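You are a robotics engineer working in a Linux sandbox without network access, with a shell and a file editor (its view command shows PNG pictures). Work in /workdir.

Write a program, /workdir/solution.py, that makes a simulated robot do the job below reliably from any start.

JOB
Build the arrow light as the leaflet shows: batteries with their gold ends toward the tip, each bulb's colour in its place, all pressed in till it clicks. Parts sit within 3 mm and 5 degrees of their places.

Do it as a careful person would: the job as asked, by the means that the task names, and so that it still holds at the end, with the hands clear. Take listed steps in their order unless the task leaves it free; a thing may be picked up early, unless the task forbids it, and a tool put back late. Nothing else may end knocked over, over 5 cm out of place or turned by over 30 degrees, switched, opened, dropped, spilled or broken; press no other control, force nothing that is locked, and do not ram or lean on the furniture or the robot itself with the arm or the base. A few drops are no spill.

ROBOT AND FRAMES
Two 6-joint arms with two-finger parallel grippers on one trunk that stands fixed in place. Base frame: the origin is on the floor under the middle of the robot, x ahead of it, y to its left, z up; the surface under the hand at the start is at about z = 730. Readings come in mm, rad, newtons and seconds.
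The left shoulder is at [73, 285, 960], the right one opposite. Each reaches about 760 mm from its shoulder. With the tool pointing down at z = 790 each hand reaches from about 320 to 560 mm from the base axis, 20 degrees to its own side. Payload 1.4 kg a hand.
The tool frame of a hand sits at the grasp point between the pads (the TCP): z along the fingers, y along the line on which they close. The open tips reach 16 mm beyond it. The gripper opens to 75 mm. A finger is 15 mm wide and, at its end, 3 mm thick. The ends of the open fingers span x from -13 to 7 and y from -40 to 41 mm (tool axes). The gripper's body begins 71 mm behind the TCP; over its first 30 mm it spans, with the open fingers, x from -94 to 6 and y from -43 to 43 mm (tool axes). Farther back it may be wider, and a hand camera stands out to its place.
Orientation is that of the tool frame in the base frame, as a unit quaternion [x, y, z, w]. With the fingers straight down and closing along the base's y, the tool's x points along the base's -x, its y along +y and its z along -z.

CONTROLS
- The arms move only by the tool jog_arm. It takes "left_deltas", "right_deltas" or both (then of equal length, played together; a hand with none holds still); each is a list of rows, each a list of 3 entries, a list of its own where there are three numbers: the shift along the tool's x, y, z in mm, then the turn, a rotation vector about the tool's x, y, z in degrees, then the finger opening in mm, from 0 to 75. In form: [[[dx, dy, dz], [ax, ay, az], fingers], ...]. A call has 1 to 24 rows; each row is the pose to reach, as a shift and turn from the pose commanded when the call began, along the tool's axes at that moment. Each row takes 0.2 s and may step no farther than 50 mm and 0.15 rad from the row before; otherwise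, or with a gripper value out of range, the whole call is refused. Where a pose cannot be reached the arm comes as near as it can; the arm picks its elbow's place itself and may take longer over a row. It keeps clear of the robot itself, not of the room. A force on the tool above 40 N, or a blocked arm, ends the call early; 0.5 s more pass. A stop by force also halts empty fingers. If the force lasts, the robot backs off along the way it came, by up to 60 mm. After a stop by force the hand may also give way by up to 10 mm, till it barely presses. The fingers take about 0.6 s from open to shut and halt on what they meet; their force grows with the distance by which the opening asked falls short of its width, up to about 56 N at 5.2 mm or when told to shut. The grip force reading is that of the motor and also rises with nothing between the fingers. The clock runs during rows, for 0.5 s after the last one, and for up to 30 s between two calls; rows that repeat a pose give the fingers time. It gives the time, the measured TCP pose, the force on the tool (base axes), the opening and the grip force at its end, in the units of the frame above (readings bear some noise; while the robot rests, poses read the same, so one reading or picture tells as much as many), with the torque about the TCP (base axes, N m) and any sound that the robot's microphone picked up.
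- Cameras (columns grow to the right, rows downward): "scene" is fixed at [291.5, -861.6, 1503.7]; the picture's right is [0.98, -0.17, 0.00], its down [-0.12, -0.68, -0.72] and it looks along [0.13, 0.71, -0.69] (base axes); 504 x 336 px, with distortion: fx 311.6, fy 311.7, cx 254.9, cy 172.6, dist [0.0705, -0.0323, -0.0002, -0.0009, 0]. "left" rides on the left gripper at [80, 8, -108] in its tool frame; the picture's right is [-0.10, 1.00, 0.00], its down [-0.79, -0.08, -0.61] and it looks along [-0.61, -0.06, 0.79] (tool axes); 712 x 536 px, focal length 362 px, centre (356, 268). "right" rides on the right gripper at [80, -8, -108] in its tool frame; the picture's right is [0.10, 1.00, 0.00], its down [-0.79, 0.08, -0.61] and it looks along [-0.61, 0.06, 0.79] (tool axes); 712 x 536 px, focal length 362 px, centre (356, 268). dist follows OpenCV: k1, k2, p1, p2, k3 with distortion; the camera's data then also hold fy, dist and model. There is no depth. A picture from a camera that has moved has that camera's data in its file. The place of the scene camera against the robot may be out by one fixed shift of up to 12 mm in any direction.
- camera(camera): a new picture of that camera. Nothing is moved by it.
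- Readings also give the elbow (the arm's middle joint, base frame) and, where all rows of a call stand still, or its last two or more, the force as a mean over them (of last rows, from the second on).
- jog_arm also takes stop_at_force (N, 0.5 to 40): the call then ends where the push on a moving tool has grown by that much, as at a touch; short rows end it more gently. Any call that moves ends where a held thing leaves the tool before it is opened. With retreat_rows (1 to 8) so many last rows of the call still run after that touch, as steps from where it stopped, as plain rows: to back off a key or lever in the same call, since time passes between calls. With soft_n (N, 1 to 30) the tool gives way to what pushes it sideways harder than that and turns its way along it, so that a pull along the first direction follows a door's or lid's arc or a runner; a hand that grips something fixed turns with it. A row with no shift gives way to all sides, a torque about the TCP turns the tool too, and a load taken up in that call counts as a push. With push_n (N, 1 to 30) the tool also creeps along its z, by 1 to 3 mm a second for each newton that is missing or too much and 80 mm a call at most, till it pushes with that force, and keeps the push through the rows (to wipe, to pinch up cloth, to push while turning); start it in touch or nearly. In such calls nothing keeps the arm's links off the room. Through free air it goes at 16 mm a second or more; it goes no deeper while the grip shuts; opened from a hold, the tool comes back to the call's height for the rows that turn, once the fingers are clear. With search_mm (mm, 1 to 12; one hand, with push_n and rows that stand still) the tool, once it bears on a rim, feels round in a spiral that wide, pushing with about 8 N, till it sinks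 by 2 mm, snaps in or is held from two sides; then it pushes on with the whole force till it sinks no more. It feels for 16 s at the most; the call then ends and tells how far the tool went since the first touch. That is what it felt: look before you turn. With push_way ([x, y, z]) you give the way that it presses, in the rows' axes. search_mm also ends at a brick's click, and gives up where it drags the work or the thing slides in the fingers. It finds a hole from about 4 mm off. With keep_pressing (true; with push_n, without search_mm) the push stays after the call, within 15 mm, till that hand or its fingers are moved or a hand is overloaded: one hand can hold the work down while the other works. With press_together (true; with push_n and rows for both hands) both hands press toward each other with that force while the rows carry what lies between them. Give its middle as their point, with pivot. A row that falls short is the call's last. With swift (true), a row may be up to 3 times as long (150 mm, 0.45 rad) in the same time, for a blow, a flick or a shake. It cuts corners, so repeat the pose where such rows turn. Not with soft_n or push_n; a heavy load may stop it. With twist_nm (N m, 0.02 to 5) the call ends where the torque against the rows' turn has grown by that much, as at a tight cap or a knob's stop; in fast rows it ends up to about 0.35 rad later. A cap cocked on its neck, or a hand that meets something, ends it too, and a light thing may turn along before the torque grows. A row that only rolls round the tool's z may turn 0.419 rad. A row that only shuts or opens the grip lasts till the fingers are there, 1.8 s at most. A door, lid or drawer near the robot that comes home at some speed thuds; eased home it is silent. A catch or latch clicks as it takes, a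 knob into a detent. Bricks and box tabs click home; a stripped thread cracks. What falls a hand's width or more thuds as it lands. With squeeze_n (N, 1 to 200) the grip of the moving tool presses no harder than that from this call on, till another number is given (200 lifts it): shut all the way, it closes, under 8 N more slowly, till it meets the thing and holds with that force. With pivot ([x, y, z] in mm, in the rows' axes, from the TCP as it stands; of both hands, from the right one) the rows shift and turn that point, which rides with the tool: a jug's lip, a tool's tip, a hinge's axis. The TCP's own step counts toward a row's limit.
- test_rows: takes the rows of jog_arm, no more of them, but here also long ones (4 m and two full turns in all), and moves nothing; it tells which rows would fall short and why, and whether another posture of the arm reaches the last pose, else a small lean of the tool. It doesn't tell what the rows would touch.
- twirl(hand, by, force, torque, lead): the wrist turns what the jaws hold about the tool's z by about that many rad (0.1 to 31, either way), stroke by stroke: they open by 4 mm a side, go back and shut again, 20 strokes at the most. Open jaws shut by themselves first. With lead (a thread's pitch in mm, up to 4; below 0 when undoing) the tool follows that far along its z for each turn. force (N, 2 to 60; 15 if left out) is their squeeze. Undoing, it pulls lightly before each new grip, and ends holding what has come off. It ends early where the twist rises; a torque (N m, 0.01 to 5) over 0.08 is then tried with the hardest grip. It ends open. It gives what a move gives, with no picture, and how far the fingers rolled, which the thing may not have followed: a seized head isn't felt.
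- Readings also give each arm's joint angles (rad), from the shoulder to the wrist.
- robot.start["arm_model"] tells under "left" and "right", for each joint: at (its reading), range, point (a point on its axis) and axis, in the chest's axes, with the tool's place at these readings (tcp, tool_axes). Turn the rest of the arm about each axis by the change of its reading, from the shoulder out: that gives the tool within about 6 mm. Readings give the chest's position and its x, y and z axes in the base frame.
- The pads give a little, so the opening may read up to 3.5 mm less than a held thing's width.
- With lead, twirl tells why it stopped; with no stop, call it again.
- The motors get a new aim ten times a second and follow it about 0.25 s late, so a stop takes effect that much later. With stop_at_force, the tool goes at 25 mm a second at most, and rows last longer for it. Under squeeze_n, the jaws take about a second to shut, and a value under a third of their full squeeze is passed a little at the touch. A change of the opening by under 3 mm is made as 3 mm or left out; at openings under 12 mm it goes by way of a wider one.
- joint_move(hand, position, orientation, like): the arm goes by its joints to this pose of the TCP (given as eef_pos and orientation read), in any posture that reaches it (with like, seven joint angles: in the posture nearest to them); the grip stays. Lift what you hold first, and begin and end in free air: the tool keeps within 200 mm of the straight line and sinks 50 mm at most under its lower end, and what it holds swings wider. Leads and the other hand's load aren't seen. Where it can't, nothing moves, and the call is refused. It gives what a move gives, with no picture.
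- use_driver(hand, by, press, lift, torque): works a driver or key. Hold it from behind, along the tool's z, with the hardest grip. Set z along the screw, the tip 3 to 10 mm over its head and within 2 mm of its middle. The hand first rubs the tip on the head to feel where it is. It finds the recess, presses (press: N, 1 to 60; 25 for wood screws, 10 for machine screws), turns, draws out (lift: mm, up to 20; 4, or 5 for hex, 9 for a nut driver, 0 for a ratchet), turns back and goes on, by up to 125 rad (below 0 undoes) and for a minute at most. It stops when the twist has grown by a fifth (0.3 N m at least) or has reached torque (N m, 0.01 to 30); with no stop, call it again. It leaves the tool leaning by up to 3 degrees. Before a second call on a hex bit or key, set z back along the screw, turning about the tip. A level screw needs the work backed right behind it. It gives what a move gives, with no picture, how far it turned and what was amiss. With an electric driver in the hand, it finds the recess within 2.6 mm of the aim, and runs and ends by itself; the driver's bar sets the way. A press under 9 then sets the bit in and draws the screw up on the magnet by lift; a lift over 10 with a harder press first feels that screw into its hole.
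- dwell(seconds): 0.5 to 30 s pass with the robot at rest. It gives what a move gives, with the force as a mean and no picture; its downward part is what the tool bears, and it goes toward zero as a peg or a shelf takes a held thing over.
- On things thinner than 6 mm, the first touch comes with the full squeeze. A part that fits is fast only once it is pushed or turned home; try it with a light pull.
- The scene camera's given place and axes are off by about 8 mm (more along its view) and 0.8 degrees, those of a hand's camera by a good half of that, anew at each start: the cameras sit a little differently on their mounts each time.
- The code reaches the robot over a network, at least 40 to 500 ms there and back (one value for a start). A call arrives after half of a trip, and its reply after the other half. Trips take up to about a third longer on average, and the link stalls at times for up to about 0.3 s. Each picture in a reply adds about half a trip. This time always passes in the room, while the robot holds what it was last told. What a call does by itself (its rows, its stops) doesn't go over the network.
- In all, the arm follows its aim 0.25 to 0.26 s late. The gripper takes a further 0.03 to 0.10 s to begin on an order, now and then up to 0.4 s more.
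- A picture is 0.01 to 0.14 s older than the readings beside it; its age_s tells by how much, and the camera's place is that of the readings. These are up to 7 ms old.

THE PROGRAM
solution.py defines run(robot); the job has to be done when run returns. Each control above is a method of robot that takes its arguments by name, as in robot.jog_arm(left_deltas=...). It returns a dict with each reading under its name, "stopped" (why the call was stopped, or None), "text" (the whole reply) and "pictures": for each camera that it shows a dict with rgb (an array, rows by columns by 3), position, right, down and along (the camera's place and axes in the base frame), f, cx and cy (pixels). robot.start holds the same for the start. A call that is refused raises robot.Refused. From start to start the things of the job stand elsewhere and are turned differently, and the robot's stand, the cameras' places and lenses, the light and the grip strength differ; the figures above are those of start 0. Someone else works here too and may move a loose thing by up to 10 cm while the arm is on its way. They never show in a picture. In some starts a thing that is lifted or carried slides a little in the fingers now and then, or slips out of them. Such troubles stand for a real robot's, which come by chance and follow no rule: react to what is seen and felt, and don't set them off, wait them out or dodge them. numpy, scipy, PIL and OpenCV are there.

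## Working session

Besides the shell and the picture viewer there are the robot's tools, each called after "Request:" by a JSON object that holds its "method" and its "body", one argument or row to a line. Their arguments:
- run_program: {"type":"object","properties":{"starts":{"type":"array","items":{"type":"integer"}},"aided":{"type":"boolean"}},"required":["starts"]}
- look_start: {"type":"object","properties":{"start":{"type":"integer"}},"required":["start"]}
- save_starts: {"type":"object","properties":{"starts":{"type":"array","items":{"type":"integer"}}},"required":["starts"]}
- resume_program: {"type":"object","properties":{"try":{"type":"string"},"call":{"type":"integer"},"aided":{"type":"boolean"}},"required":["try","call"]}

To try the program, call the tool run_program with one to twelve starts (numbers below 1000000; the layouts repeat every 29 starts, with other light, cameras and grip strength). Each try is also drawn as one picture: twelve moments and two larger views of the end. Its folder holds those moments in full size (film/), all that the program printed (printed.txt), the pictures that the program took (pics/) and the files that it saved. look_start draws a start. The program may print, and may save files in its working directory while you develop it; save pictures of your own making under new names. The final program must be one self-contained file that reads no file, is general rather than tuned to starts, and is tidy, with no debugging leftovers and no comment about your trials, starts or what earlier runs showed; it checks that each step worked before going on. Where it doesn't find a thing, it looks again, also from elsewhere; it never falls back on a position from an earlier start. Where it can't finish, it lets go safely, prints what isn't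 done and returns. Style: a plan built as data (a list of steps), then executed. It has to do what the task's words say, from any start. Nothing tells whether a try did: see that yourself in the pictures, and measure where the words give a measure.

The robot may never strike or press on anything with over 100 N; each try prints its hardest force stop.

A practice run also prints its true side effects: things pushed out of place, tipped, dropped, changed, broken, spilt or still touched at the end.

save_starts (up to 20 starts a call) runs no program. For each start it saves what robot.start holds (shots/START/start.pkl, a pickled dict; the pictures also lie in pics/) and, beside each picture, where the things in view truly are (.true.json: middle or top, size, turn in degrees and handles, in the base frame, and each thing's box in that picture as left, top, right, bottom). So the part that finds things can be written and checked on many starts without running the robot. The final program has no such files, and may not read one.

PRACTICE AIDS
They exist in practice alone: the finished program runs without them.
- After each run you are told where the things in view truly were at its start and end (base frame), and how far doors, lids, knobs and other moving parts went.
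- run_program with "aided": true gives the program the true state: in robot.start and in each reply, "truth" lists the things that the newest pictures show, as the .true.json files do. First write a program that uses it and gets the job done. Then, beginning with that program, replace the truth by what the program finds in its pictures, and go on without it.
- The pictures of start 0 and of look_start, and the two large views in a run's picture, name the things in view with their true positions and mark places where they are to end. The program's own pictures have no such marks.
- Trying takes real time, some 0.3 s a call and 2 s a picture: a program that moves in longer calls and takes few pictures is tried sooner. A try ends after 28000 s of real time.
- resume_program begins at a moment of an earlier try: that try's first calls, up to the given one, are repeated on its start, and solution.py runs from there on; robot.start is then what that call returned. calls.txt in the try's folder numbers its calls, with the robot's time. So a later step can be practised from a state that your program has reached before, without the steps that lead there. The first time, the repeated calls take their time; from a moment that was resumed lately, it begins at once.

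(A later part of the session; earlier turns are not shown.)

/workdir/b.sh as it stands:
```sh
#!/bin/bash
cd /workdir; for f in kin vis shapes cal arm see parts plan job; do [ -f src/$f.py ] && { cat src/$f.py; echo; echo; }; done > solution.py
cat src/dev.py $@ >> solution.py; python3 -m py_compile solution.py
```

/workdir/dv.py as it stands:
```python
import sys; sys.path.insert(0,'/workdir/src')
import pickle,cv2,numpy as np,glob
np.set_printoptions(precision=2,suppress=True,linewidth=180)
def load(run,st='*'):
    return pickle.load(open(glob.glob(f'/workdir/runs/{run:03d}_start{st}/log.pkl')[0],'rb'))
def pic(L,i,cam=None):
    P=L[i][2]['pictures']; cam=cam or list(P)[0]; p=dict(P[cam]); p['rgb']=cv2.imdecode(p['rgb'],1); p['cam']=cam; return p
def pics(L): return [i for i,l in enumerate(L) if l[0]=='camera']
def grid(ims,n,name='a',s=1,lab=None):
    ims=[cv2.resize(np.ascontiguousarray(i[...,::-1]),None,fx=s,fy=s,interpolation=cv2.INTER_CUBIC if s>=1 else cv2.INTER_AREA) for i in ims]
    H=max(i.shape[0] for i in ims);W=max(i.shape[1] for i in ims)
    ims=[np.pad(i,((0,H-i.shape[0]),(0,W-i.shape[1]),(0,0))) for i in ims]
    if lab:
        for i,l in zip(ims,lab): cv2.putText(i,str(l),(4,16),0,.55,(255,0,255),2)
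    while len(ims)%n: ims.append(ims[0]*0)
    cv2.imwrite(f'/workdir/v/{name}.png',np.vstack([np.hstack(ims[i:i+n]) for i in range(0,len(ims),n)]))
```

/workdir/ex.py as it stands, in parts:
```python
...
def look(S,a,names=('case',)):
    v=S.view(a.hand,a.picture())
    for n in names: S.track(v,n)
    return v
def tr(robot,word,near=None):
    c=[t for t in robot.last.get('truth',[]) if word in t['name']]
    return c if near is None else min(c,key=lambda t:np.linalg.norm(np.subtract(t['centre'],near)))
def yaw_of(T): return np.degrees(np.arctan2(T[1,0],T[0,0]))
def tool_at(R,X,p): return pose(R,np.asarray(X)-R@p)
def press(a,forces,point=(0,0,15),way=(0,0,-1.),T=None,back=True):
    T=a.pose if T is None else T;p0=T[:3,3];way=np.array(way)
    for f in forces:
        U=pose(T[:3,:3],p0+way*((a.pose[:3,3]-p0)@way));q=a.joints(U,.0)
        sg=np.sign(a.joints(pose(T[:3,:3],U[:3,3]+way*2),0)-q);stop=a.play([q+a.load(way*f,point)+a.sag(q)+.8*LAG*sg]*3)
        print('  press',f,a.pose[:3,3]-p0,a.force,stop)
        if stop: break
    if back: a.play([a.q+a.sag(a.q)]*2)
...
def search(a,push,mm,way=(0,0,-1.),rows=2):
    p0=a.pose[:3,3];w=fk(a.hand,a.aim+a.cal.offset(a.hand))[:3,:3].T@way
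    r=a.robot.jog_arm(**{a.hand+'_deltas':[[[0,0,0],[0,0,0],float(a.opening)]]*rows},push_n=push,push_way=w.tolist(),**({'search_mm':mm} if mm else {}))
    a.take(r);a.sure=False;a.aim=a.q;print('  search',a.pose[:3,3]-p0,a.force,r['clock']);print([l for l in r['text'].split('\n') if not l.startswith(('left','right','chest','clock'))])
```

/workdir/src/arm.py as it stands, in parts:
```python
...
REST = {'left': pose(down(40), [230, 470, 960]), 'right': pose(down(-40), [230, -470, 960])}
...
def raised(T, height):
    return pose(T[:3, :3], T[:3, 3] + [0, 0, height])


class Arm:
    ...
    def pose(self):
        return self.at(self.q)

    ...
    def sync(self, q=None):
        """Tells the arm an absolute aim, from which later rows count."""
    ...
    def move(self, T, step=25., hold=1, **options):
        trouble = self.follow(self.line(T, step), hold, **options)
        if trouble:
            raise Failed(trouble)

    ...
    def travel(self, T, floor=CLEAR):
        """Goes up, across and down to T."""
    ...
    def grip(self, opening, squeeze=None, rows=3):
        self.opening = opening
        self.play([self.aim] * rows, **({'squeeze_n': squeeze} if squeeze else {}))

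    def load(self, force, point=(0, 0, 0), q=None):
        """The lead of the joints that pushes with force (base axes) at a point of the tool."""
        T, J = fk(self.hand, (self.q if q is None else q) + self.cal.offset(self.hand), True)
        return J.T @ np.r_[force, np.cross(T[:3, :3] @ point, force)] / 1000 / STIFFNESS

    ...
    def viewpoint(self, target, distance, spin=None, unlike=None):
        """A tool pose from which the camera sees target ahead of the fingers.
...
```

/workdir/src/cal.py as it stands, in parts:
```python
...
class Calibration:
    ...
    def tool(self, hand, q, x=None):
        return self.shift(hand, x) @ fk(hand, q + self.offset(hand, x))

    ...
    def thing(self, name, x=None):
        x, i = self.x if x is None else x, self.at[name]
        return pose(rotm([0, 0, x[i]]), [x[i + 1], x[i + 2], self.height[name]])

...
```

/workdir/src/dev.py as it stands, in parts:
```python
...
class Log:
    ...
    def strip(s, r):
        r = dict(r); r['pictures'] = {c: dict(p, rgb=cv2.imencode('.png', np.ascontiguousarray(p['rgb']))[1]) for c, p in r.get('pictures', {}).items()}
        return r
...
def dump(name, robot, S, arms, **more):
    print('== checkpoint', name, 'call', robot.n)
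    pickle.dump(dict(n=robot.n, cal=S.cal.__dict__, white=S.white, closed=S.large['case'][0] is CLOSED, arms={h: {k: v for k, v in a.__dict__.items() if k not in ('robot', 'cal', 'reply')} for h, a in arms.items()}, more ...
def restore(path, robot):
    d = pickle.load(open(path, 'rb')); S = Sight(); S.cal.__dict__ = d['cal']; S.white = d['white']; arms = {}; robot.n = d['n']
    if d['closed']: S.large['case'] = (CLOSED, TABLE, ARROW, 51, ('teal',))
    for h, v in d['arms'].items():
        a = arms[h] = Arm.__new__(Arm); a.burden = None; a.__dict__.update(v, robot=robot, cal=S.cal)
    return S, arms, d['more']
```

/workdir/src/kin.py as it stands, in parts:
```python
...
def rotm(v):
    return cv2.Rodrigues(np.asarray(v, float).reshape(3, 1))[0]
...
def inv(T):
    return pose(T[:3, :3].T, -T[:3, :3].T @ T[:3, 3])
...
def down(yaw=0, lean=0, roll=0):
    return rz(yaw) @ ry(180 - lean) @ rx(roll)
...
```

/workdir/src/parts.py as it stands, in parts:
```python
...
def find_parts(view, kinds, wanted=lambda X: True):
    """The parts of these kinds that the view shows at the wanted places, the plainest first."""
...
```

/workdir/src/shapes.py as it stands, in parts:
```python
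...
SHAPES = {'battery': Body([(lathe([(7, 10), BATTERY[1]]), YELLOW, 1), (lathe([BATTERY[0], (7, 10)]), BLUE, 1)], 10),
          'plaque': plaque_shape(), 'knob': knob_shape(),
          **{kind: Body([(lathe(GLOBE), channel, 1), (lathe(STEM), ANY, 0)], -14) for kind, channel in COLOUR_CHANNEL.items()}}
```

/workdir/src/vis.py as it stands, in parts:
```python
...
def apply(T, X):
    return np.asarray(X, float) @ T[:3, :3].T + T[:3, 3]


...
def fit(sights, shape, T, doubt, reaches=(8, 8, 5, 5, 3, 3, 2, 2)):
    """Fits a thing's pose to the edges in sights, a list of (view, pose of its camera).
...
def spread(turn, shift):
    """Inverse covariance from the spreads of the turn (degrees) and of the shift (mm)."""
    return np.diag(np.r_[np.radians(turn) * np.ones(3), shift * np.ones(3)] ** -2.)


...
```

View /workdir/v/a.png

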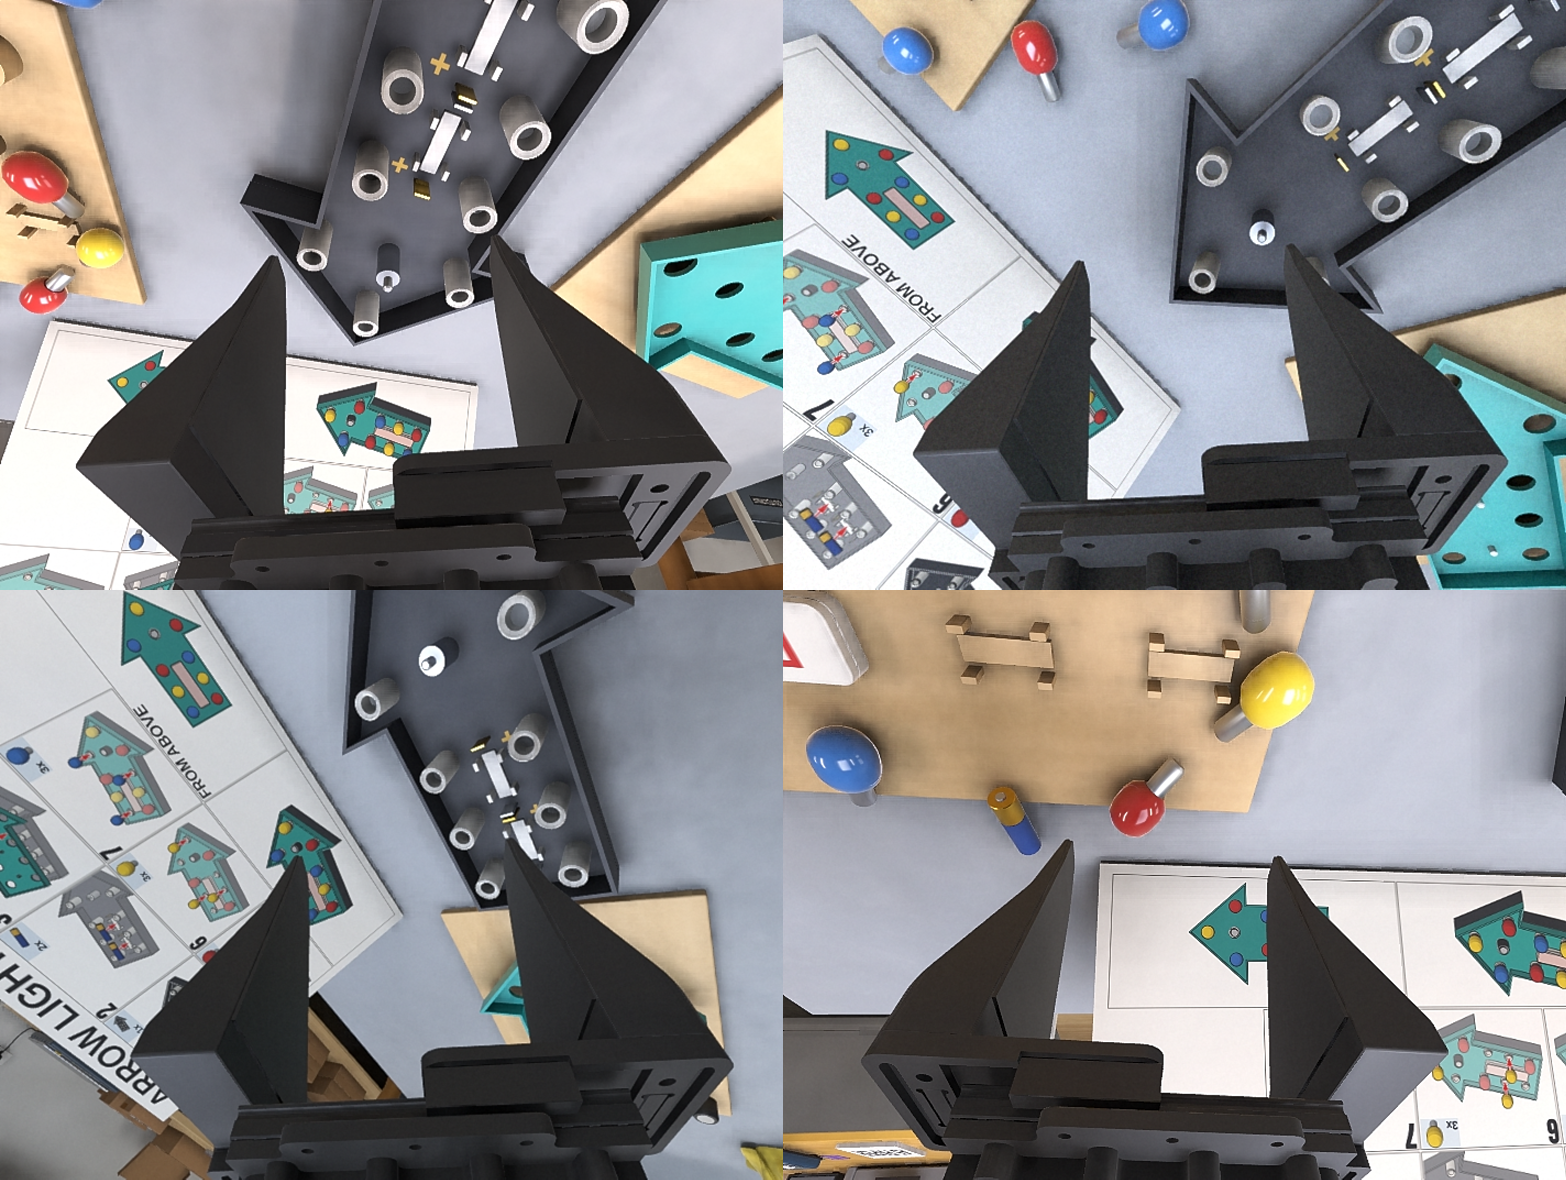

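```bash
cd /workdir; cat > exp6.py <<'E'
def main(robot):
    S,arms,m=restore('/workdir/runs/019_start0/c10.pkl',robot);cal=S.cal;a=arms['left'];G=m['G']
    def f(): return [(t['centre'],t['yaw'],t['tilt'],t['foot_top_z']) for t in tr(robot,'teal')+tr(robot,'case')+tr(robot,'knob')]
    def goal(): return tool_at(down(-50),apply(cal.thing('case'),[52.5,0,47.3]),G[:3,3])
    T=goal();a.move(raised(T,8),4,hold=2);print(a.pose[:3,3]-T[:3,3]);search(a,15,5);print(a.pose[:3,3]-T[:3,3]);v=look(S,a);print(f())
    press(a,[3,6,10,14,18,22],G[:3,3]);v=look(S,a);print(f())
    a.grip(30);a.move(raised(T,50));a.sync();v=look(S,a);print(f());dump('c11',robot,S,arms)
    C=cal.thing('case');T=tool_at(down(yaw_of(C)+180),apply(C,[-39,-53.5,33+7.5]),[-2,0,15.5]);a.opening=14;a.travel(raised(T,30));a.move(T,6,hold=2);a.grip(0,200,6);print(a.width)
    a.move(raised(T,45),8,hold=2);print(a.pose[:3,3]-T[:3,3],a.force);v=look(S,a,());print(f())
E
./b.sh ex.py exp6.py
```

```text
(no output)
```

Request:
{"method": "resume_program", "body": {
  "try": "019_start0",
  "call": 153,
  "aided": true
}}

```text
start 0: the program ran to its end; ended at 368 s after 20 calls; force stops 0; side effects: arrow face is still touched; picture: runs/020_start0/film.png
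truly, at the start (base frame, mm): arrow light case middle [418.0, -65.0, 754.0], turned -168.0 degrees; teal arrow face middle [526.0, 248.0, 760.0], turned -87.0 degrees; white party plaque middle [588.0, -533.0, 746.0], turned 26.0 degrees; black switch knob middle [432.0, 371.0, 749.0], turned -87.0 degrees; blue and gold battery middle [611.0, -339.0, 746.0], turned -54.0 degrees; blue and gold battery middle [383.0, -378.0, 742.0], turned -156.0 degrees; red push-in bulb middle [502.0, -550.0, 743.0], turned -61.0 degrees; yellow push-in bulb middle [435.0, -253.0, 752.0], turned -40.0 degrees; blue push-in bulb middle [371.0, -494.0, 741.0], turned 141.0 degrees; red push-in bulb middle [344.0, -481.0, 741.0], turned 77.0 degrees; yellow push-in bulb middle [379.0, -301.0, 741.0], turned -150.0 degrees; blue push-in bulb middle [604.0, -397.0, 750.0], turned -24.0 degrees; red push-in bulb middle [580.0, -155.0, 741.0], turned 61.0 degrees; yellow push-in bulb middle [503.0, -250.0, 750.0], turned 63.0 degrees; blue push-in bulb middle [513.0, -441.0, 750.0], turned 43.0 degrees; arrow face board middle [526.0, 250.0, 740.0], turned -87.0 degrees
truly, at the end (base frame, mm): arrow light case middle [319.0, -32.0, 761.0], turned 147.0 degrees; teal arrow face middle [318.0, -32.0, 780.0], turned 147.0 degrees; white party plaque middle [588.0, -533.0, 746.0], turned 26.0 degrees; black switch knob middle [274.0, -5.0, 785.0], turned -135.0 degrees; blue and gold battery middle [611.0, -339.0, 746.0], turned -54.0 degrees; red push-in bulb middle [501.0, -550.0, 743.0], turned -62.0 degrees; yellow push-in bulb middle [435.0, -253.0, 752.0], turned -40.0 degrees; blue push-in bulb middle [371.0, -494.0, 741.0], turned 141.0 degrees; red push-in bulb middle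 [344.0, -481.0, 741.0], turned 77.0 degrees; yellow push-in bulb middle [379.0, -301.0, 741.0], turned -150.0 degrees; blue push-in bulb middle [604.0, -397.0, 750.0], turned -24.0 degrees; red push-in bulb middle [580.0, -155.0, 741.0], turned 61.0 degrees; yellow push-in bulb middle [503.0, -249.0, 750.0], turned 71.0 degrees; blue push-in bulb middle [514.0, -441.0, 750.0], turned 42.0 degrees; arrow face board middle [526.0, 250.0, 740.0], turned -87.0 degrees; bulb board middle [510.0, -395.0, 741.0], turned -90.0 degrees
[-0.7 -1.5  8.3]
  search [-1.4 -3.9 -9.8] [ 4.2 -0.5 12.5] 337.5
['the left tool went since the first touch: [0.0, -0.5, -0.3]']
[-2.1 -5.4 -1.5]
[([318.0, -34.0, 773.0], 146.0, 0, [764.0, 782.0]), ([318.0, -35.0, 754.0], 146.0, 0, [730.0, 778.0]), ([274.0, -6.0, 779.0], -138.0, 2, [769.0, 790.0])]
   # 157 heard: snap
  press 3 [ 0.3 -0.  -2.1] [ 4.6  0.3 18.2] None
  press 6 [ 0.1  0.2 -2.4] [ 4.5  0.9 20.2] None
  press 10 [-0.1  0.3 -3.3] [ 3.6 -0.4 23.4] None
  press 14 [-0.6  0.6 -4.1] [ 3.6  1.9 27.6] None
  press 18 [-1.7  2.  -5.8] [ 1.7  1.1 30.6] None
  press 22 [-2.8  3.2 -9.3] [ 3.1  2.3 34.7] None
[([318.0, -34.0, 773.0], 146.0, 0, [764.0, 782.0]), ([318.0, -35.0, 754.0], 146.0, 0, [730.0, 778.0]), ([274.0, -6.0, 778.0], -136.0, 1, [768.0, 789.0])]
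[([317.0, -35.0, 773.0], 147.0, 0, [764.0, 782.0]), ([317.0, -35.0, 754.0], 146.0, 0, [730.0, 778.0]), ([274.0, -6.0, 778.0], -136.0, 0, [768.0, 788.0])]
== checkpoint c11 call 168
2.3
[ 1.4  2.9 16.9] [ -2.1   0.5 -12.6]
[([318.0, -32.0, 780.0], 147.0, 4, [764.0, 797.0]), ([319.0, -32.0, 761.0], 147.0, 4, [729.0, 792.0]), ([274.0, -5.0, 785.0], -135.0, 4, [774.0, 796.0])]
```

```bash
cd /workdir; cat > exp6.py <<'E'
def main(robot):
    S,arms,m=restore('/workdir/runs/019_start0/c9.pkl',robot);cal=S.cal;a=arms['left']
    def f(): return [(t['centre'],t['yaw'],t['tilt'],t['foot_top_z']) for t in tr(robot,'teal')+tr(robot,'case')]
    C=cal.thing('case');T=tool_at(down(yaw_of(C)+180),apply(C,[-39,-53.5,33+7.5]),[-2,0,15.5]);a.opening=14;a.travel(raised(T,30));a.move(T,6,hold=2);a.grip(0,200,6);print(a.width)
    a.move(raised(T,45),8,hold=2);print(a.pose[:3,3]-T[:3,3],a.force);v=look(S,a,());print(f())
E
./b.sh ex.py exp6.py
```

```text
(no output)
```

Request:
{"method": "resume_program", "body": {
  "try": "019_start0",
  "call": 142,
  "aided": true
}}

```text
start 0: the program ran to its end; ended at 305 s after 5 calls; force stops 0; side effects: arrow face is still touched; picture: runs/021_start0/film.png
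truly, at the start (base frame, mm): arrow light case middle [418.0, -65.0, 754.0], turned -168.0 degrees; teal arrow face middle [526.0, 248.0, 760.0], turned -87.0 degrees; white party plaque middle [588.0, -533.0, 746.0], turned 26.0 degrees; black switch knob middle [432.0, 371.0, 749.0], turned -87.0 degrees; blue and gold battery middle [611.0, -339.0, 746.0], turned -54.0 degrees; blue and gold battery middle [383.0, -378.0, 742.0], turned -156.0 degrees; red push-in bulb middle [502.0, -550.0, 743.0], turned -61.0 degrees; yellow push-in bulb middle [435.0, -253.0, 752.0], turned -40.0 degrees; blue push-in bulb middle [371.0, -494.0, 741.0], turned 141.0 degrees; red push-in bulb middle [344.0, -481.0, 741.0], turned 77.0 degrees; yellow push-in bulb middle [379.0, -301.0, 741.0], turned -150.0 degrees; blue push-in bulb middle [604.0, -397.0, 750.0], turned -24.0 degrees; red push-in bulb middle [580.0, -155.0, 741.0], turned 61.0 degrees; yellow push-in bulb middle [503.0, -250.0, 750.0], turned 63.0 degrees; blue push-in bulb middle [513.0, -441.0, 750.0], turned 43.0 degrees; arrow face board middle [526.0, 250.0, 740.0], turned -87.0 degrees
truly, at the end (base frame, mm): arrow light case middle [318.0, -35.0, 754.0], turned 146.0 degrees; teal arrow face middle [316.0, -30.0, 801.0], turned 146.0 degrees; white party plaque middle [588.0, -533.0, 746.0], turned 26.0 degrees; blue and gold battery middle [611.0, -339.0, 746.0], turned -54.0 degrees; red push-in bulb middle [501.0, -550.0, 743.0], turned -62.0 degrees; yellow push-in bulb middle [435.0, -253.0, 752.0], turned -40.0 degrees; blue push-in bulb middle [371.0, -494.0, 741.0], turned 141.0 degrees; red push-in bulb middle [344.0, -481.0, 741.0], turned 77.0 degrees; yellow push-in bulb middle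 [379.0, -301.0, 741.0], turned -150.0 degrees; blue push-in bulb middle [604.0, -397.0, 750.0], turned -24.0 degrees; red push-in bulb middle [580.0, -155.0, 741.0], turned 61.0 degrees; yellow push-in bulb middle [503.0, -249.0, 750.0], turned 71.0 degrees; blue push-in bulb middle [514.0, -441.0, 750.0], turned 42.0 degrees; arrow face board middle [526.0, 250.0, 740.0], turned -87.0 degrees; bulb board middle [510.0, -395.0, 741.0], turned -90.0 degrees; arrow light leaflet middle [786.0, -85.0, 863.0], turned -82.0 degrees
2.3
[ 0.5  5.1 32.6] [ 0.1  0.3 -3.3]
[([316.0, -30.0, 801.0], 146.0, 2, [786.0, 816.0]), ([318.0, -35.0, 754.0], 146.0, 0, [730.0, 778.0])]
```

```bash
cd /workdir; cat > exp6.py <<'E'
def main(robot):
    S,arms,m=restore('/workdir/runs/019_start0/c9.pkl',robot);cal=S.cal;a=arms['left'];b=arms['right']
    def f(): return [(t['centre'],t['yaw'],t['tilt'],t['foot_top_z']) for t in tr(robot,'teal')+tr(robot,'case')]
    C=cal.thing('case');a.opening=0;b.opening=0
    def quiet(a,F,T,back=True):
        import io,contextlib
        o=io.StringIO()
        with contextlib.redirect_stdout(o): press(a,F,[1,0,15],T=T,back=back)
        L=o.getvalue().strip().split('\n');print([l for l in L if '#' in l],L[-1])
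    for u,v in ((-125,0),(-65,0),(15,0),(45,75),(45,-75),(80,0)):
        T=tool_at(down(-34,10),apply(C,[u,v,37.5]),[1,0,15.5]);a.travel(raised(T,30));a.move(raised(T,3),6,hold=2);quiet(a,[8,16,24,30,33],T)
    quiet(a,[8,16,24,28],T,False)
    T=tool_at(down(20,25),apply(C,[-120,0,37.5]),[1,0,15.5]);b.travel(raised(T,30));b.move(raised(T,3),6,hold=2);quiet(b,[8,16,24,30],T);look(S,b,());print(f())
E
./b.sh ex.py exp6.py
```

```text
(no output)
```

Request:
{"method": "resume_program", "body": {
  "try": "019_start0",
  "call": 142,
  "aided": true
}}

```text
start 0: the program crashed; ended at 294 s after 0 calls; force stops 0; side effects: none; picture: runs/022_start0/film.png
truly, at the start (base frame, mm): arrow light case middle [418.0, -65.0, 754.0], turned -168.0 degrees; teal arrow face middle [526.0, 248.0, 760.0], turned -87.0 degrees; white party plaque middle [588.0, -533.0, 746.0], turned 26.0 degrees; black switch knob middle [432.0, 371.0, 749.0], turned -87.0 degrees; blue and gold battery middle [611.0, -339.0, 746.0], turned -54.0 degrees; blue and gold battery middle [383.0, -378.0, 742.0], turned -156.0 degrees; red push-in bulb middle [502.0, -550.0, 743.0], turned -61.0 degrees; yellow push-in bulb middle [435.0, -253.0, 752.0], turned -40.0 degrees; blue push-in bulb middle [371.0, -494.0, 741.0], turned 141.0 degrees; red push-in bulb middle [344.0, -481.0, 741.0], turned 77.0 degrees; yellow push-in bulb middle [379.0, -301.0, 741.0], turned -150.0 degrees; blue push-in bulb middle [604.0, -397.0, 750.0], turned -24.0 degrees; red push-in bulb middle [580.0, -155.0, 741.0], turned 61.0 degrees; yellow push-in bulb middle [503.0, -250.0, 750.0], turned 63.0 degrees; blue push-in bulb middle [513.0, -441.0, 750.0], turned 43.0 degrees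; arrow face board middle [526.0, 250.0, 740.0], turned -87.0 degrees
truly, at the end (base frame, mm): arrow light case middle [318.0, -35.0, 754.0], turned 146.0 degrees; teal arrow face middle [318.0, -34.0, 773.0], turned 146.0 degrees; white party plaque middle [588.0, -533.0, 746.0], turned 26.0 degrees; blue and gold battery middle [611.0, -339.0, 746.0], turned -54.0 degrees; red push-in bulb middle [501.0, -550.0, 743.0], turned -62.0 degrees; yellow push-in bulb middle [435.0, -253.0, 752.0], turned -40.0 degrees; blue push-in bulb middle [371.0, -494.0, 741.0], turned 141.0 degrees; red push-in bulb middle [344.0, -481.0, 741.0], turned 77.0 degrees; yellow push-in bulb middle [379.0, -301.0, 741.0], turned -150.0 degrees; blue push-in bulb middle [604.0, -397.0, 750.0], turned -24.0 degrees; red push-in bulb middle [580.0, -155.0, 741.0], turned 61.0 degrees; yellow push-in bulb middle [503.0, -249.0, 750.0], turned 71.0 degrees; blue push-in bulb middle [514.0, -441.0, 750.0], turned 42.0 degrees; arrow face board middle [526.0, 250.0, 740.0], turned -87.0 degrees; bulb board middle [510.0, -395.0, 741.0], turned -90.0 degrees
Traceback (most recent call last):
  File "solution.py", line 1218, in run
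    try: main(robot)
         ~~~~^^^^^^^
  File "solution.py", line 1234, in main
    T=tool_at(down(-34,10),apply(C,[u,v,37.5]),[1,0,15.5]);a.travel(raised(T,30));a.move(raised(T,3),6,hold=2);quiet(a,[8,16,24,30,33],T)
                                                           ~~~~~~~~^^^^^^^^^^^^^^
  File "solution.py", line 737, in travel
    raise Failed('out of reach')
<run_path>.Failed: out of reach
```

```bash
cd /workdir; sed -i 's/down(-34,10)/down(-45,24 if u<-100 else 10)/' exp6.py; ./b.sh ex.py exp6.py
```

```text
(no output)
```

Request:
{"method": "resume_program", "body": {
  "try": "019_start0",
  "call": 142,
  "aided": true
}}

```text
start 0: the program crashed; ended at 405 s after 51 calls; force stops 0; side effects: none; picture: runs/023_start0/film.png
truly, at the start (base frame, mm): arrow light case middle [418.0, -65.0, 754.0], turned -168.0 degrees; teal arrow face middle [526.0, 248.0, 760.0], turned -87.0 degrees; white party plaque middle [588.0, -533.0, 746.0], turned 26.0 degrees; black switch knob middle [432.0, 371.0, 749.0], turned -87.0 degrees; blue and gold battery middle [611.0, -339.0, 746.0], turned -54.0 degrees; blue and gold battery middle [383.0, -378.0, 742.0], turned -156.0 degrees; red push-in bulb middle [502.0, -550.0, 743.0], turned -61.0 degrees; yellow push-in bulb middle [435.0, -253.0, 752.0], turned -40.0 degrees; blue push-in bulb middle [371.0, -494.0, 741.0], turned 141.0 degrees; red push-in bulb middle [344.0, -481.0, 741.0], turned 77.0 degrees; yellow push-in bulb middle [379.0, -301.0, 741.0], turned -150.0 degrees; blue push-in bulb middle [604.0, -397.0, 750.0], turned -24.0 degrees; red push-in bulb middle [580.0, -155.0, 741.0], turned 61.0 degrees; yellow push-in bulb middle [503.0, -250.0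, 750.0], turned 63.0 degrees; blue push-in bulb middle [513.0, -441.0, 750.0], turned 43.0 degrees; arrow face board middle [526.0, 250.0, 740.0], turned -87.0 degrees
truly, at the end (base frame, mm): arrow light case middle [318.0, -35.0, 754.0], turned 146.0 degrees; teal arrow face middle [318.0, -34.0, 773.0], turned 146.0 degrees; white party plaque middle [588.0, -533.0, 746.0], turned 26.0 degrees; black switch knob middle [432.0, 371.0, 749.0], turned -87.0 degrees; blue and gold battery middle [611.0, -339.0, 746.0], turned -54.0 degrees; red push-in bulb middle [501.0, -550.0, 743.0], turned -62.0 degrees; yellow push-in bulb middle [435.0, -253.0, 752.0], turned -40.0 degrees; blue push-in bulb middle [371.0, -494.0, 741.0], turned 141.0 degrees; red push-in bulb middle [344.0, -481.0, 741.0], turned 77.0 degrees; yellow push-in bulb middle [379.0, -301.0, 741.0], turned -150.0 degrees; blue push-in bulb middle [604.0, -397.0, 750.0], turned -24.0 degrees; red push-in bulb middle [580.0, -155.0, 741.0], turned 61.0 degrees; yellow push-in bulb middle [503.0, -249.0, 750.0], turned 71.0 degrees; blue push-in bulb middle [514.0, -441.0, 750.0], turned 42.0 degrees; bulb board middle [510.0, -395.0, 741.0], turned -90.0 degrees
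['   # 148 STOP stopped in row 3 (left hand): the arm was blocked (hand on something outside); the commanded pose is now the measured one']   press 30 [-4.7  1.5  0.1] [-0.8 -0.1  8.7] stopped in row 3 (left hand): the arm was blocked (hand on something outside); the commanded pose is now the measured one
[]   press 33 [-2.6  1.9 -1.5] [0.1 1.1 7.6] None
[]   press 33 [ -8.1   9.7 159.6] [-1.9  1.4 -1.2] None
[]   press 33 [ -1.4  11.9 147.5] [-0.6  2.  -0.2] None
[]   press 33 [-12.9   5.8 136.6] [-0.6  0.1 -0.6] None
[]   press 33 [ -6.4  11.  131.4] [0.7 0.4 0.4] None
Traceback (most recent call last):
  File "solution.py", line 1218, in run
    try: main(robot)
         ~~~~^^^^^^^
  File "solution.py", line 1235, in main
    quiet(a,[8,16,24,28],T,False)
    ~~~~~^^^^^^^^^^^^^^^^^^^^^^^^
  File "solution.py", line 1231, in quiet
    with contextlib.redirect_stdout(o): press(a,F,[1,0,15],T=T,back=back)
                                        ~~~~~^^^^^^^^^^^^^^^^^^^^^^^^^^^^
  File "solution.py", line 1212, in press
    sg=np.sign(a.joints(pose(T[:3,:3],U[:3,3]+way*2),0)-q);stop=a.play([q+a.load(way*f,point)+a.sag(q)+.8*LAG*sg]*3)
               ~~~~~~~~~~~~~~~~~~~~~~~~~~~~~~~~~~~~~~~~^~
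TypeError: unsupported operand type(s) for -: 'float' and 'NoneType'
```

```bash
cd /workdir; cat > t0.py <<'E'
exec(open('mk.py').read())
L=load(23,0)
for n,l in enumerate(L[1:22],143):
    r=l[2];k=l[1]
    print(n,l[0],len(k.get('left_deltas',[])),np.round(k['left_deltas'][-1][:2],0).tolist() if 'left_deltas' in k else np.round(k['position']),r.get('left_eef_pos'),r.get('left_ft_force'),r['clock'],[x for x in r['text'].split('\n') if not x.startswith(('left','right','chest','clock'))])
E
python3 t0.py
```

```text
143 jog_arm 8 [[-114.0, 23.0, 57.0], [-2.0, -22.0, 12.0]] [410.8, -109.0, 824.7] [0.1, -0.1, 1.1] 296.6 []
144 jog_arm 7 [[12.0, -8.0, 24.0], [1.0, 0.0, 0.0]] [411.6, -112.4, 799.6] [0.2, -0.1, 1.0] 299.0 []
145 jog_arm 3 [[42.0, -0.0, 13.0], [0.0, 7.0, -0.0]] [408.0, -108.6, 791.9] [-0.5, 0.2, 10.0] 300.7 []
146 jog_arm 4 [[44.0, 0.0, 26.0], [-0.0, 7.0, 0.0]] [406.8, -108.3, 788.8] [-1.1, -0.3, 17.7] 302.5 []
147 jog_arm 4 [[41.0, 0.0, 22.0], [0.0, 7.0, 0.0]] [402.5, -105.6, 781.7] [-2.1, 1.2, 25.6] 304.3 []
148 jog_arm 3 [[26.0, -1.0, 21.0], [-0.0, 4.0, -1.0]] [407.0, -109.7, 792.7] [-0.8, -0.1, 8.7] 305.9 ['stops so far: 1', 'stopped in row 3 (left hand): the arm was blocked (hand on something outside); the commanded pose is now the measured one']
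149 jog_arm 2 [[0.0, 0.0, 0.0], [0.0, 0.0, 0.0]] [407.3, -109.9, 793.8] [-1.2, 1.7, 4.9] 307.3 ['stops so far: 1']
150 jog_arm 2 [[-21.0, -0.0, -43.0], [-0.0, -0.0, 0.0]] [402.1, -103.6, 804.9] [0.2, 0.8, -0.8] 308.7 ['stops so far: 1']
151 joint_move 0 [ 402. -104.  805.] [399.5, -100.1, 803.1] [0.8, -0.9, -0.1] 310.0 ['stops so far: 1']
152 jog_arm 6 [[41.0, -20.0, -21.0], [2.0, 11.0, -1.0]] [358.7, -80.2, 815.4] [1.4, -1.4, -0.4] 312.2 ['stops so far: 1']
153 jog_arm 6 [[5.0, 13.0, 26.0], [-1.0, -0.0, 1.0]] [364.6, -79.5, 796.2] [0.3, -0.4, 0.2] 314.5 ['stops so far: 1']
154 jog_arm 3 [[20.0, -3.0, 17.0], [-0.0, 4.0, -0.0]] [362.1, -77.9, 788.5] [-0.8, 0.1, 10.0] 316.1 ['stops so far: 1']
155 jog_arm 3 [[21.0, 2.0, 29.0], [-0.0, 4.0, -0.0]] [361.0, -78.0, 786.1] [-0.3, -1.0, 18.8] 317.8 ['stops so far: 1']
156 jog_arm 3 [[21.0, 1.0, 24.0], [-0.0, 4.0, -1.0]] [359.0, -76.4, 782.7] [0.4, 0.6, 26.5] 319.4 ['stops so far: 1']
157 jog_arm 3 [[14.0, 2.0, 19.0], [-0.0, 2.0, 1.0]] [357.7, -75.3, 776.8] [-1.0, -1.5, 32.3] 321.0 ['stops so far: 1']
158 jog_arm 3 [[5.0, -1.0, 13.0], [-0.0, 1.0, -1.0]] [361.6, -78.7, 788.8] [0.1, 1.1, 7.6] 323.1 ['stops so far: 1']
159 jog_arm 5 [[-67.0, -6.0, -121.0], [1.0, -14.0, 1.0]] [384.8, -105.0, 880.0] [0.0, 0.4, 0.2] 325.2 ['stops so far: 1']
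160 jog_arm 11 [[71.0, -22.0, -36.0], [-1.0, 0.0, -1.0]] [313.0, -60.7, 907.0] [1.1, 0.2, 2.0] 328.5 ['stops so far: 1']
161 jog_arm 23 [[6.0, -1.0, 26.0], [2.0, 0.0, 1.0]] [319.0, -67.3, 884.1] [-1.1, -0.3, 0.5] 334.2 ['stops so far: 1']
162 jog_arm 4 [[8.0, 3.0, -72.0], [-2.0, 6.0, -0.0]] [295.5, -35.1, 919.4] [0.2, 1.0, -0.8] 336.0 ['stops so far: 1']
163 jog_arm 3 [[2.0, 0.0, -19.0], [-0.0, 2.0, -0.0]] [290.9, -29.0, 938.8] [-0.9, 1.1, -0.8] 337.6 ['stops so far: 1']
```

```bash
cd /workdir; cat >> ex.py <<'E'
def az_of(v): return np.degrees(np.arctan2(v[1],v[0]))
def near(S,a,kind,X,names=('case','board')):
    v=look(S,a,names);P=find_parts(v,[kind],lambda Y:np.linalg.norm((Y-X)[:2])<35);p=P[0]
    t=tr(a.robot,kind+' push',X);print('found',v.found,apply(p.T,[0,0,-9]),az_of(p.T[:3,2]).round(),np.degrees(np.arccos(p.T[2,2])).round(),'true',t['centre'],t['yaw'],t['tilt']);return p
def inhand(S,a,kind,G,names=()):
    v=look(S,a,names);Tb,sh,n,_=fit([(v,v.camera)],SHAPES[kind],v.tool@G,spread(8,3));H=inv(v.tool)@Tb
    print('inhand',v.found,H[:3,3],-H[:3,2]*100,'expected',G[:3,3],-G[:3,2]*100,round(sh,2),n);return H
E
cat > exp6.py <<'E'
def main(robot):
    S,arms,m=restore('/workdir/runs/020_start0/c11.pkl',robot);cal=S.cal;a=arms['right']
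    arms['left'].opening=75;arms['left'].travel(REST['left'])
    kind='yellow';X=np.array([379,-301,743.]);a.opening=38
    a.travel(raised(tool_at(down(30),X,[-2,0,7]),55));p=near(S,a,kind,X)
    T=tool_at(down(az_of(p.T[:3,2])+180),p.place,[-2,0,7]);a.move(raised(T,28),hold=2);a.move(T,8,hold=2);print(a.pose[:3,3]-T[:3,3]);a.grip(0,30,6);print(a.width);G=inv(a.pose)@p.T
    a.move(raised(T,50),hold=2);G=inhand(S,a,kind,G)
    X=np.array([285,-310,744.]);T=tool_at(down(90),X,G[:3,3]);a.travel(raised(T,30));a.move(T,8,hold=2);a.grip(38);a.move(raised(T,40));
    a.travel(a.viewpoint(X,230));p=near(S,a,kind,X);dump('c12',robot,S,arms,T=p.T)
    T=tool_at(down(az_of(p.T[:3,2]),-38),p.place,[-2,0,6]);a.travel(raised(T,45));p=near(S,a,kind,X)
    T=tool_at(down(az_of(p.T[:3,2]),-38),p.place,[-2,0,6]);a.move(raised(T,26),hold=2);a.move(T,8,hold=2);print(a.pose[:3,3]-T[:3,3],a.force);a.grip(0,200,6);print(a.width);G=inv(a.pose)@p.T
    a.move(raised(T,50),hold=2);G=inhand(S,a,kind,G);print(tr(robot,'yellow push',X))
    def goal():
        C=cal.thing('case');s=-G[:3,2];R=down(yaw_of(C)-90,np.degrees(np.arctan2(s[0],s[2])));R=rotm(np.cross(R@s,[0,0,-1]))@R
        return tool_at(R,apply(C,[-64.5,33,55]),G[:3,3])
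    a.travel(raised(goal(),45));G=inhand(S,a,kind,G,('case',));a.move(raised(goal(),26),6,hold=2);G=inhand(S,a,kind,G,('case',))
    print('tip',apply(inv(cal.thing('case'))@a.pose@G,[0,0,-32.5]),tr(robot,'yellow push',goal()[:3,3]),tr(robot,'case'))
    dump('c13',robot,S,arms,G=G)
    T=goal();a.move(raised(T,8),4,hold=2);print('tip',apply(inv(cal.thing('case'))@a.pose@G,[0,0,-32.5]),a.force);G=inhand(S,a,kind,G,('case',));print(tr(robot,'yellow push',goal()[:3,3]))
    dump('c14',robot,S,arms,G=G)
E
./b.sh ex.py exp6.py
```

```text
(no output)
```

Request:
{"method": "resume_program", "body": {
  "try": "020_start0",
  "call": 168,
  "aided": true
}}

```text
start 0: the program crashed; ended at 434 s after 29 calls; force stops 1, the hardest at 43 N; side effects: arrow bulb5 is still touched; picture: runs/024_start0/film.png
truly, at the start (base frame, mm): arrow light case middle [418.0, -65.0, 754.0], turned -168.0 degrees; teal arrow face middle [526.0, 248.0, 760.0], turned -87.0 degrees; white party plaque middle [588.0, -533.0, 746.0], turned 26.0 degrees; black switch knob middle [432.0, 371.0, 749.0], turned -87.0 degrees; blue and gold battery middle [611.0, -339.0, 746.0], turned -54.0 degrees; blue and gold battery middle [383.0, -378.0, 742.0], turned -156.0 degrees; red push-in bulb middle [502.0, -550.0, 743.0], turned -61.0 degrees; yellow push-in bulb middle [435.0, -253.0, 752.0], turned -40.0 degrees; blue push-in bulb middle [371.0, -494.0, 741.0], turned 141.0 degrees; red push-in bulb middle [344.0, -481.0, 741.0], turned 77.0 degrees; yellow push-in bulb middle [379.0, -301.0, 741.0], turned -150.0 degrees; blue push-in bulb middle [604.0, -397.0, 750.0], turned -24.0 degrees; red push-in bulb middle [580.0, -155.0, 741.0], turned 61.0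 degrees; yellow push-in bulb middle [503.0, -250.0, 750.0], turned 63.0 degrees; blue push-in bulb middle [513.0, -441.0, 750.0], turned 43.0 degrees; arrow face board middle [526.0, 250.0, 740.0], turned -87.0 degrees
truly, at the end (base frame, mm): arrow light case middle [317.0, -35.0, 754.0], turned 146.0 degrees; teal arrow face middle [318.0, -34.0, 773.0], turned 146.0 degrees; white party plaque middle [588.0, -533.0, 746.0], turned 26.0 degrees; black switch knob middle [274.0, -6.0, 778.0], turned -136.0 degrees; blue and gold battery middle [611.0, -339.0, 746.0], turned -54.0 degrees; red push-in bulb middle [501.0, -550.0, 743.0], turned -62.0 degrees; yellow push-in bulb middle [435.0, -253.0, 752.0], turned -38.0 degrees; blue push-in bulb middle [371.0, -494.0, 741.0], turned 141.0 degrees; red push-in bulb middle [344.0, -481.0, 741.0], turned 77.0 degrees; yellow push-in bulb middle [346.0, -125.0, 788.0], turned 72.0 degrees; blue push-in bulb middle [605.0, -397.0, 750.0], turned -25.0 degrees; red push-in bulb middle [580.0, -155.0, 741.0], turned 61.0 degrees; yellow push-in bulb middle [503.0, -249.0, 750.0], turned 71.0 degrees; blue push-in bulb middle [514.0, -441.0, 750.0], turned 43.0 degrees; yellow birthday t-shirt middle [300.0, 519.0, 758.0], its own corners (two of the hem, then the upper outer ends) [[237.0, 537.0, 732.0], [266.0, 450.0, 732.0], [296.0, 423.0, 731.0], [256.0, 601.0, 731.0]], the middle of its top edge [400.0, 498.0, 732.0], 20% lying open; bulb board middle [510.0, -395.0, 741.0], turned -90.0 degrees
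found {'case', 'board'} [ 381.8 -300.8  741.7] 76.0 76.0 true [379.0, -301.0, 741.0] -150.0 75
[-0.4 -8.4  3.2]
24.9
inhand set() [ 6.3 -7.1 10.1] [-96.    6.2  27.2] expected [ 6.2 -6.3  9.7] [-96.9   0.9  24.5] 0.15 12
found set() [ 299.7 -298.4  743.1] -50.0 71.0 true [300.0, -300.0, 741.0] 11.0 74
== checkpoint c12 call 183
found set() [ 296.7 -301.3  742. ] -50.0 72.0 true [300.0, -300.0, 741.0] 11.0 74
[-5.1 -2.8  7.3] [-4.2  0.4  9. ]
24.4
inhand set() [-5.3  4.3  9.8] [54.4  9.3 83.4] expected [-5.8  5.5  8.8] [52.1 -0.2 85.4] 0.32 25
{'name': 'yellow push-in bulb', 'centre': [301.0, -306.0, 777.0], 'size': [26.0, 26.0, 47.0], 'yaw': -1.0, 'tilt': 73, 'foot_top_z': [754.0, 799.0]}
inhand {'case'} [-4.7  3.5  8.7] [58.2 12.1 80.4] expected [-5.3  4.3  9.8] [54.4  9.3 83.4] 0.24 19
inhand set() [-4.2  0.2  8.1] [58.4 20.3 78.6] expected [-4.7  3.5  8.7] [58.2 12.1 80.4] 0.58 40
tip [-68.5  64.7  33.8] {'name': 'yellow push-in bulb', 'centre': [346.0, -125.0, 788.0], 'size': [26.0, 26.0, 47.0], 'yaw': 73.0, 'tilt': 7, 'foot_top_z': [762.0, 813.0]} [{'name': 'arrow light case', 'centre': [317.0, -35.0, 754.0], 'size': [285.0, 200.0, 48.0], 'yaw': 146.0, 'tilt': 0, 'foot_top_z': [730.0, 778.0]}]
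== checkpoint c13 call 196
   # 197 STOP stopped in row 9 (right hand): the force on the tool passed its limit at 43 N (the readings are from after the stop); the commanded pose is now the measured one
Traceback (most recent call last):
  File "solution.py", line 1218, in run
    try: main(robot)
         ~~~~^^^^^^^
  File "solution.py", line 1249, in main
    T=goal();a.move(raised(T,8),4,hold=2);print('tip',apply(inv(cal.thing('case'))@a.pose@G,[0,0,-32.5]),a.force);G=inhand(S,a,kind,G,('case',));print(tr(robot,'yellow push',goal()[:3,3]))
             ~~~~~~^^^^^^^^^^^^^^^^^^^^^^
  File "solution.py", line 705, in move
    raise Failed(trouble)
<run_path>.Failed: stopped in row 9 (right hand): the force on the tool passed its limit at 43 N (the readings are from after the stop); the commanded pose is now the measured one
```

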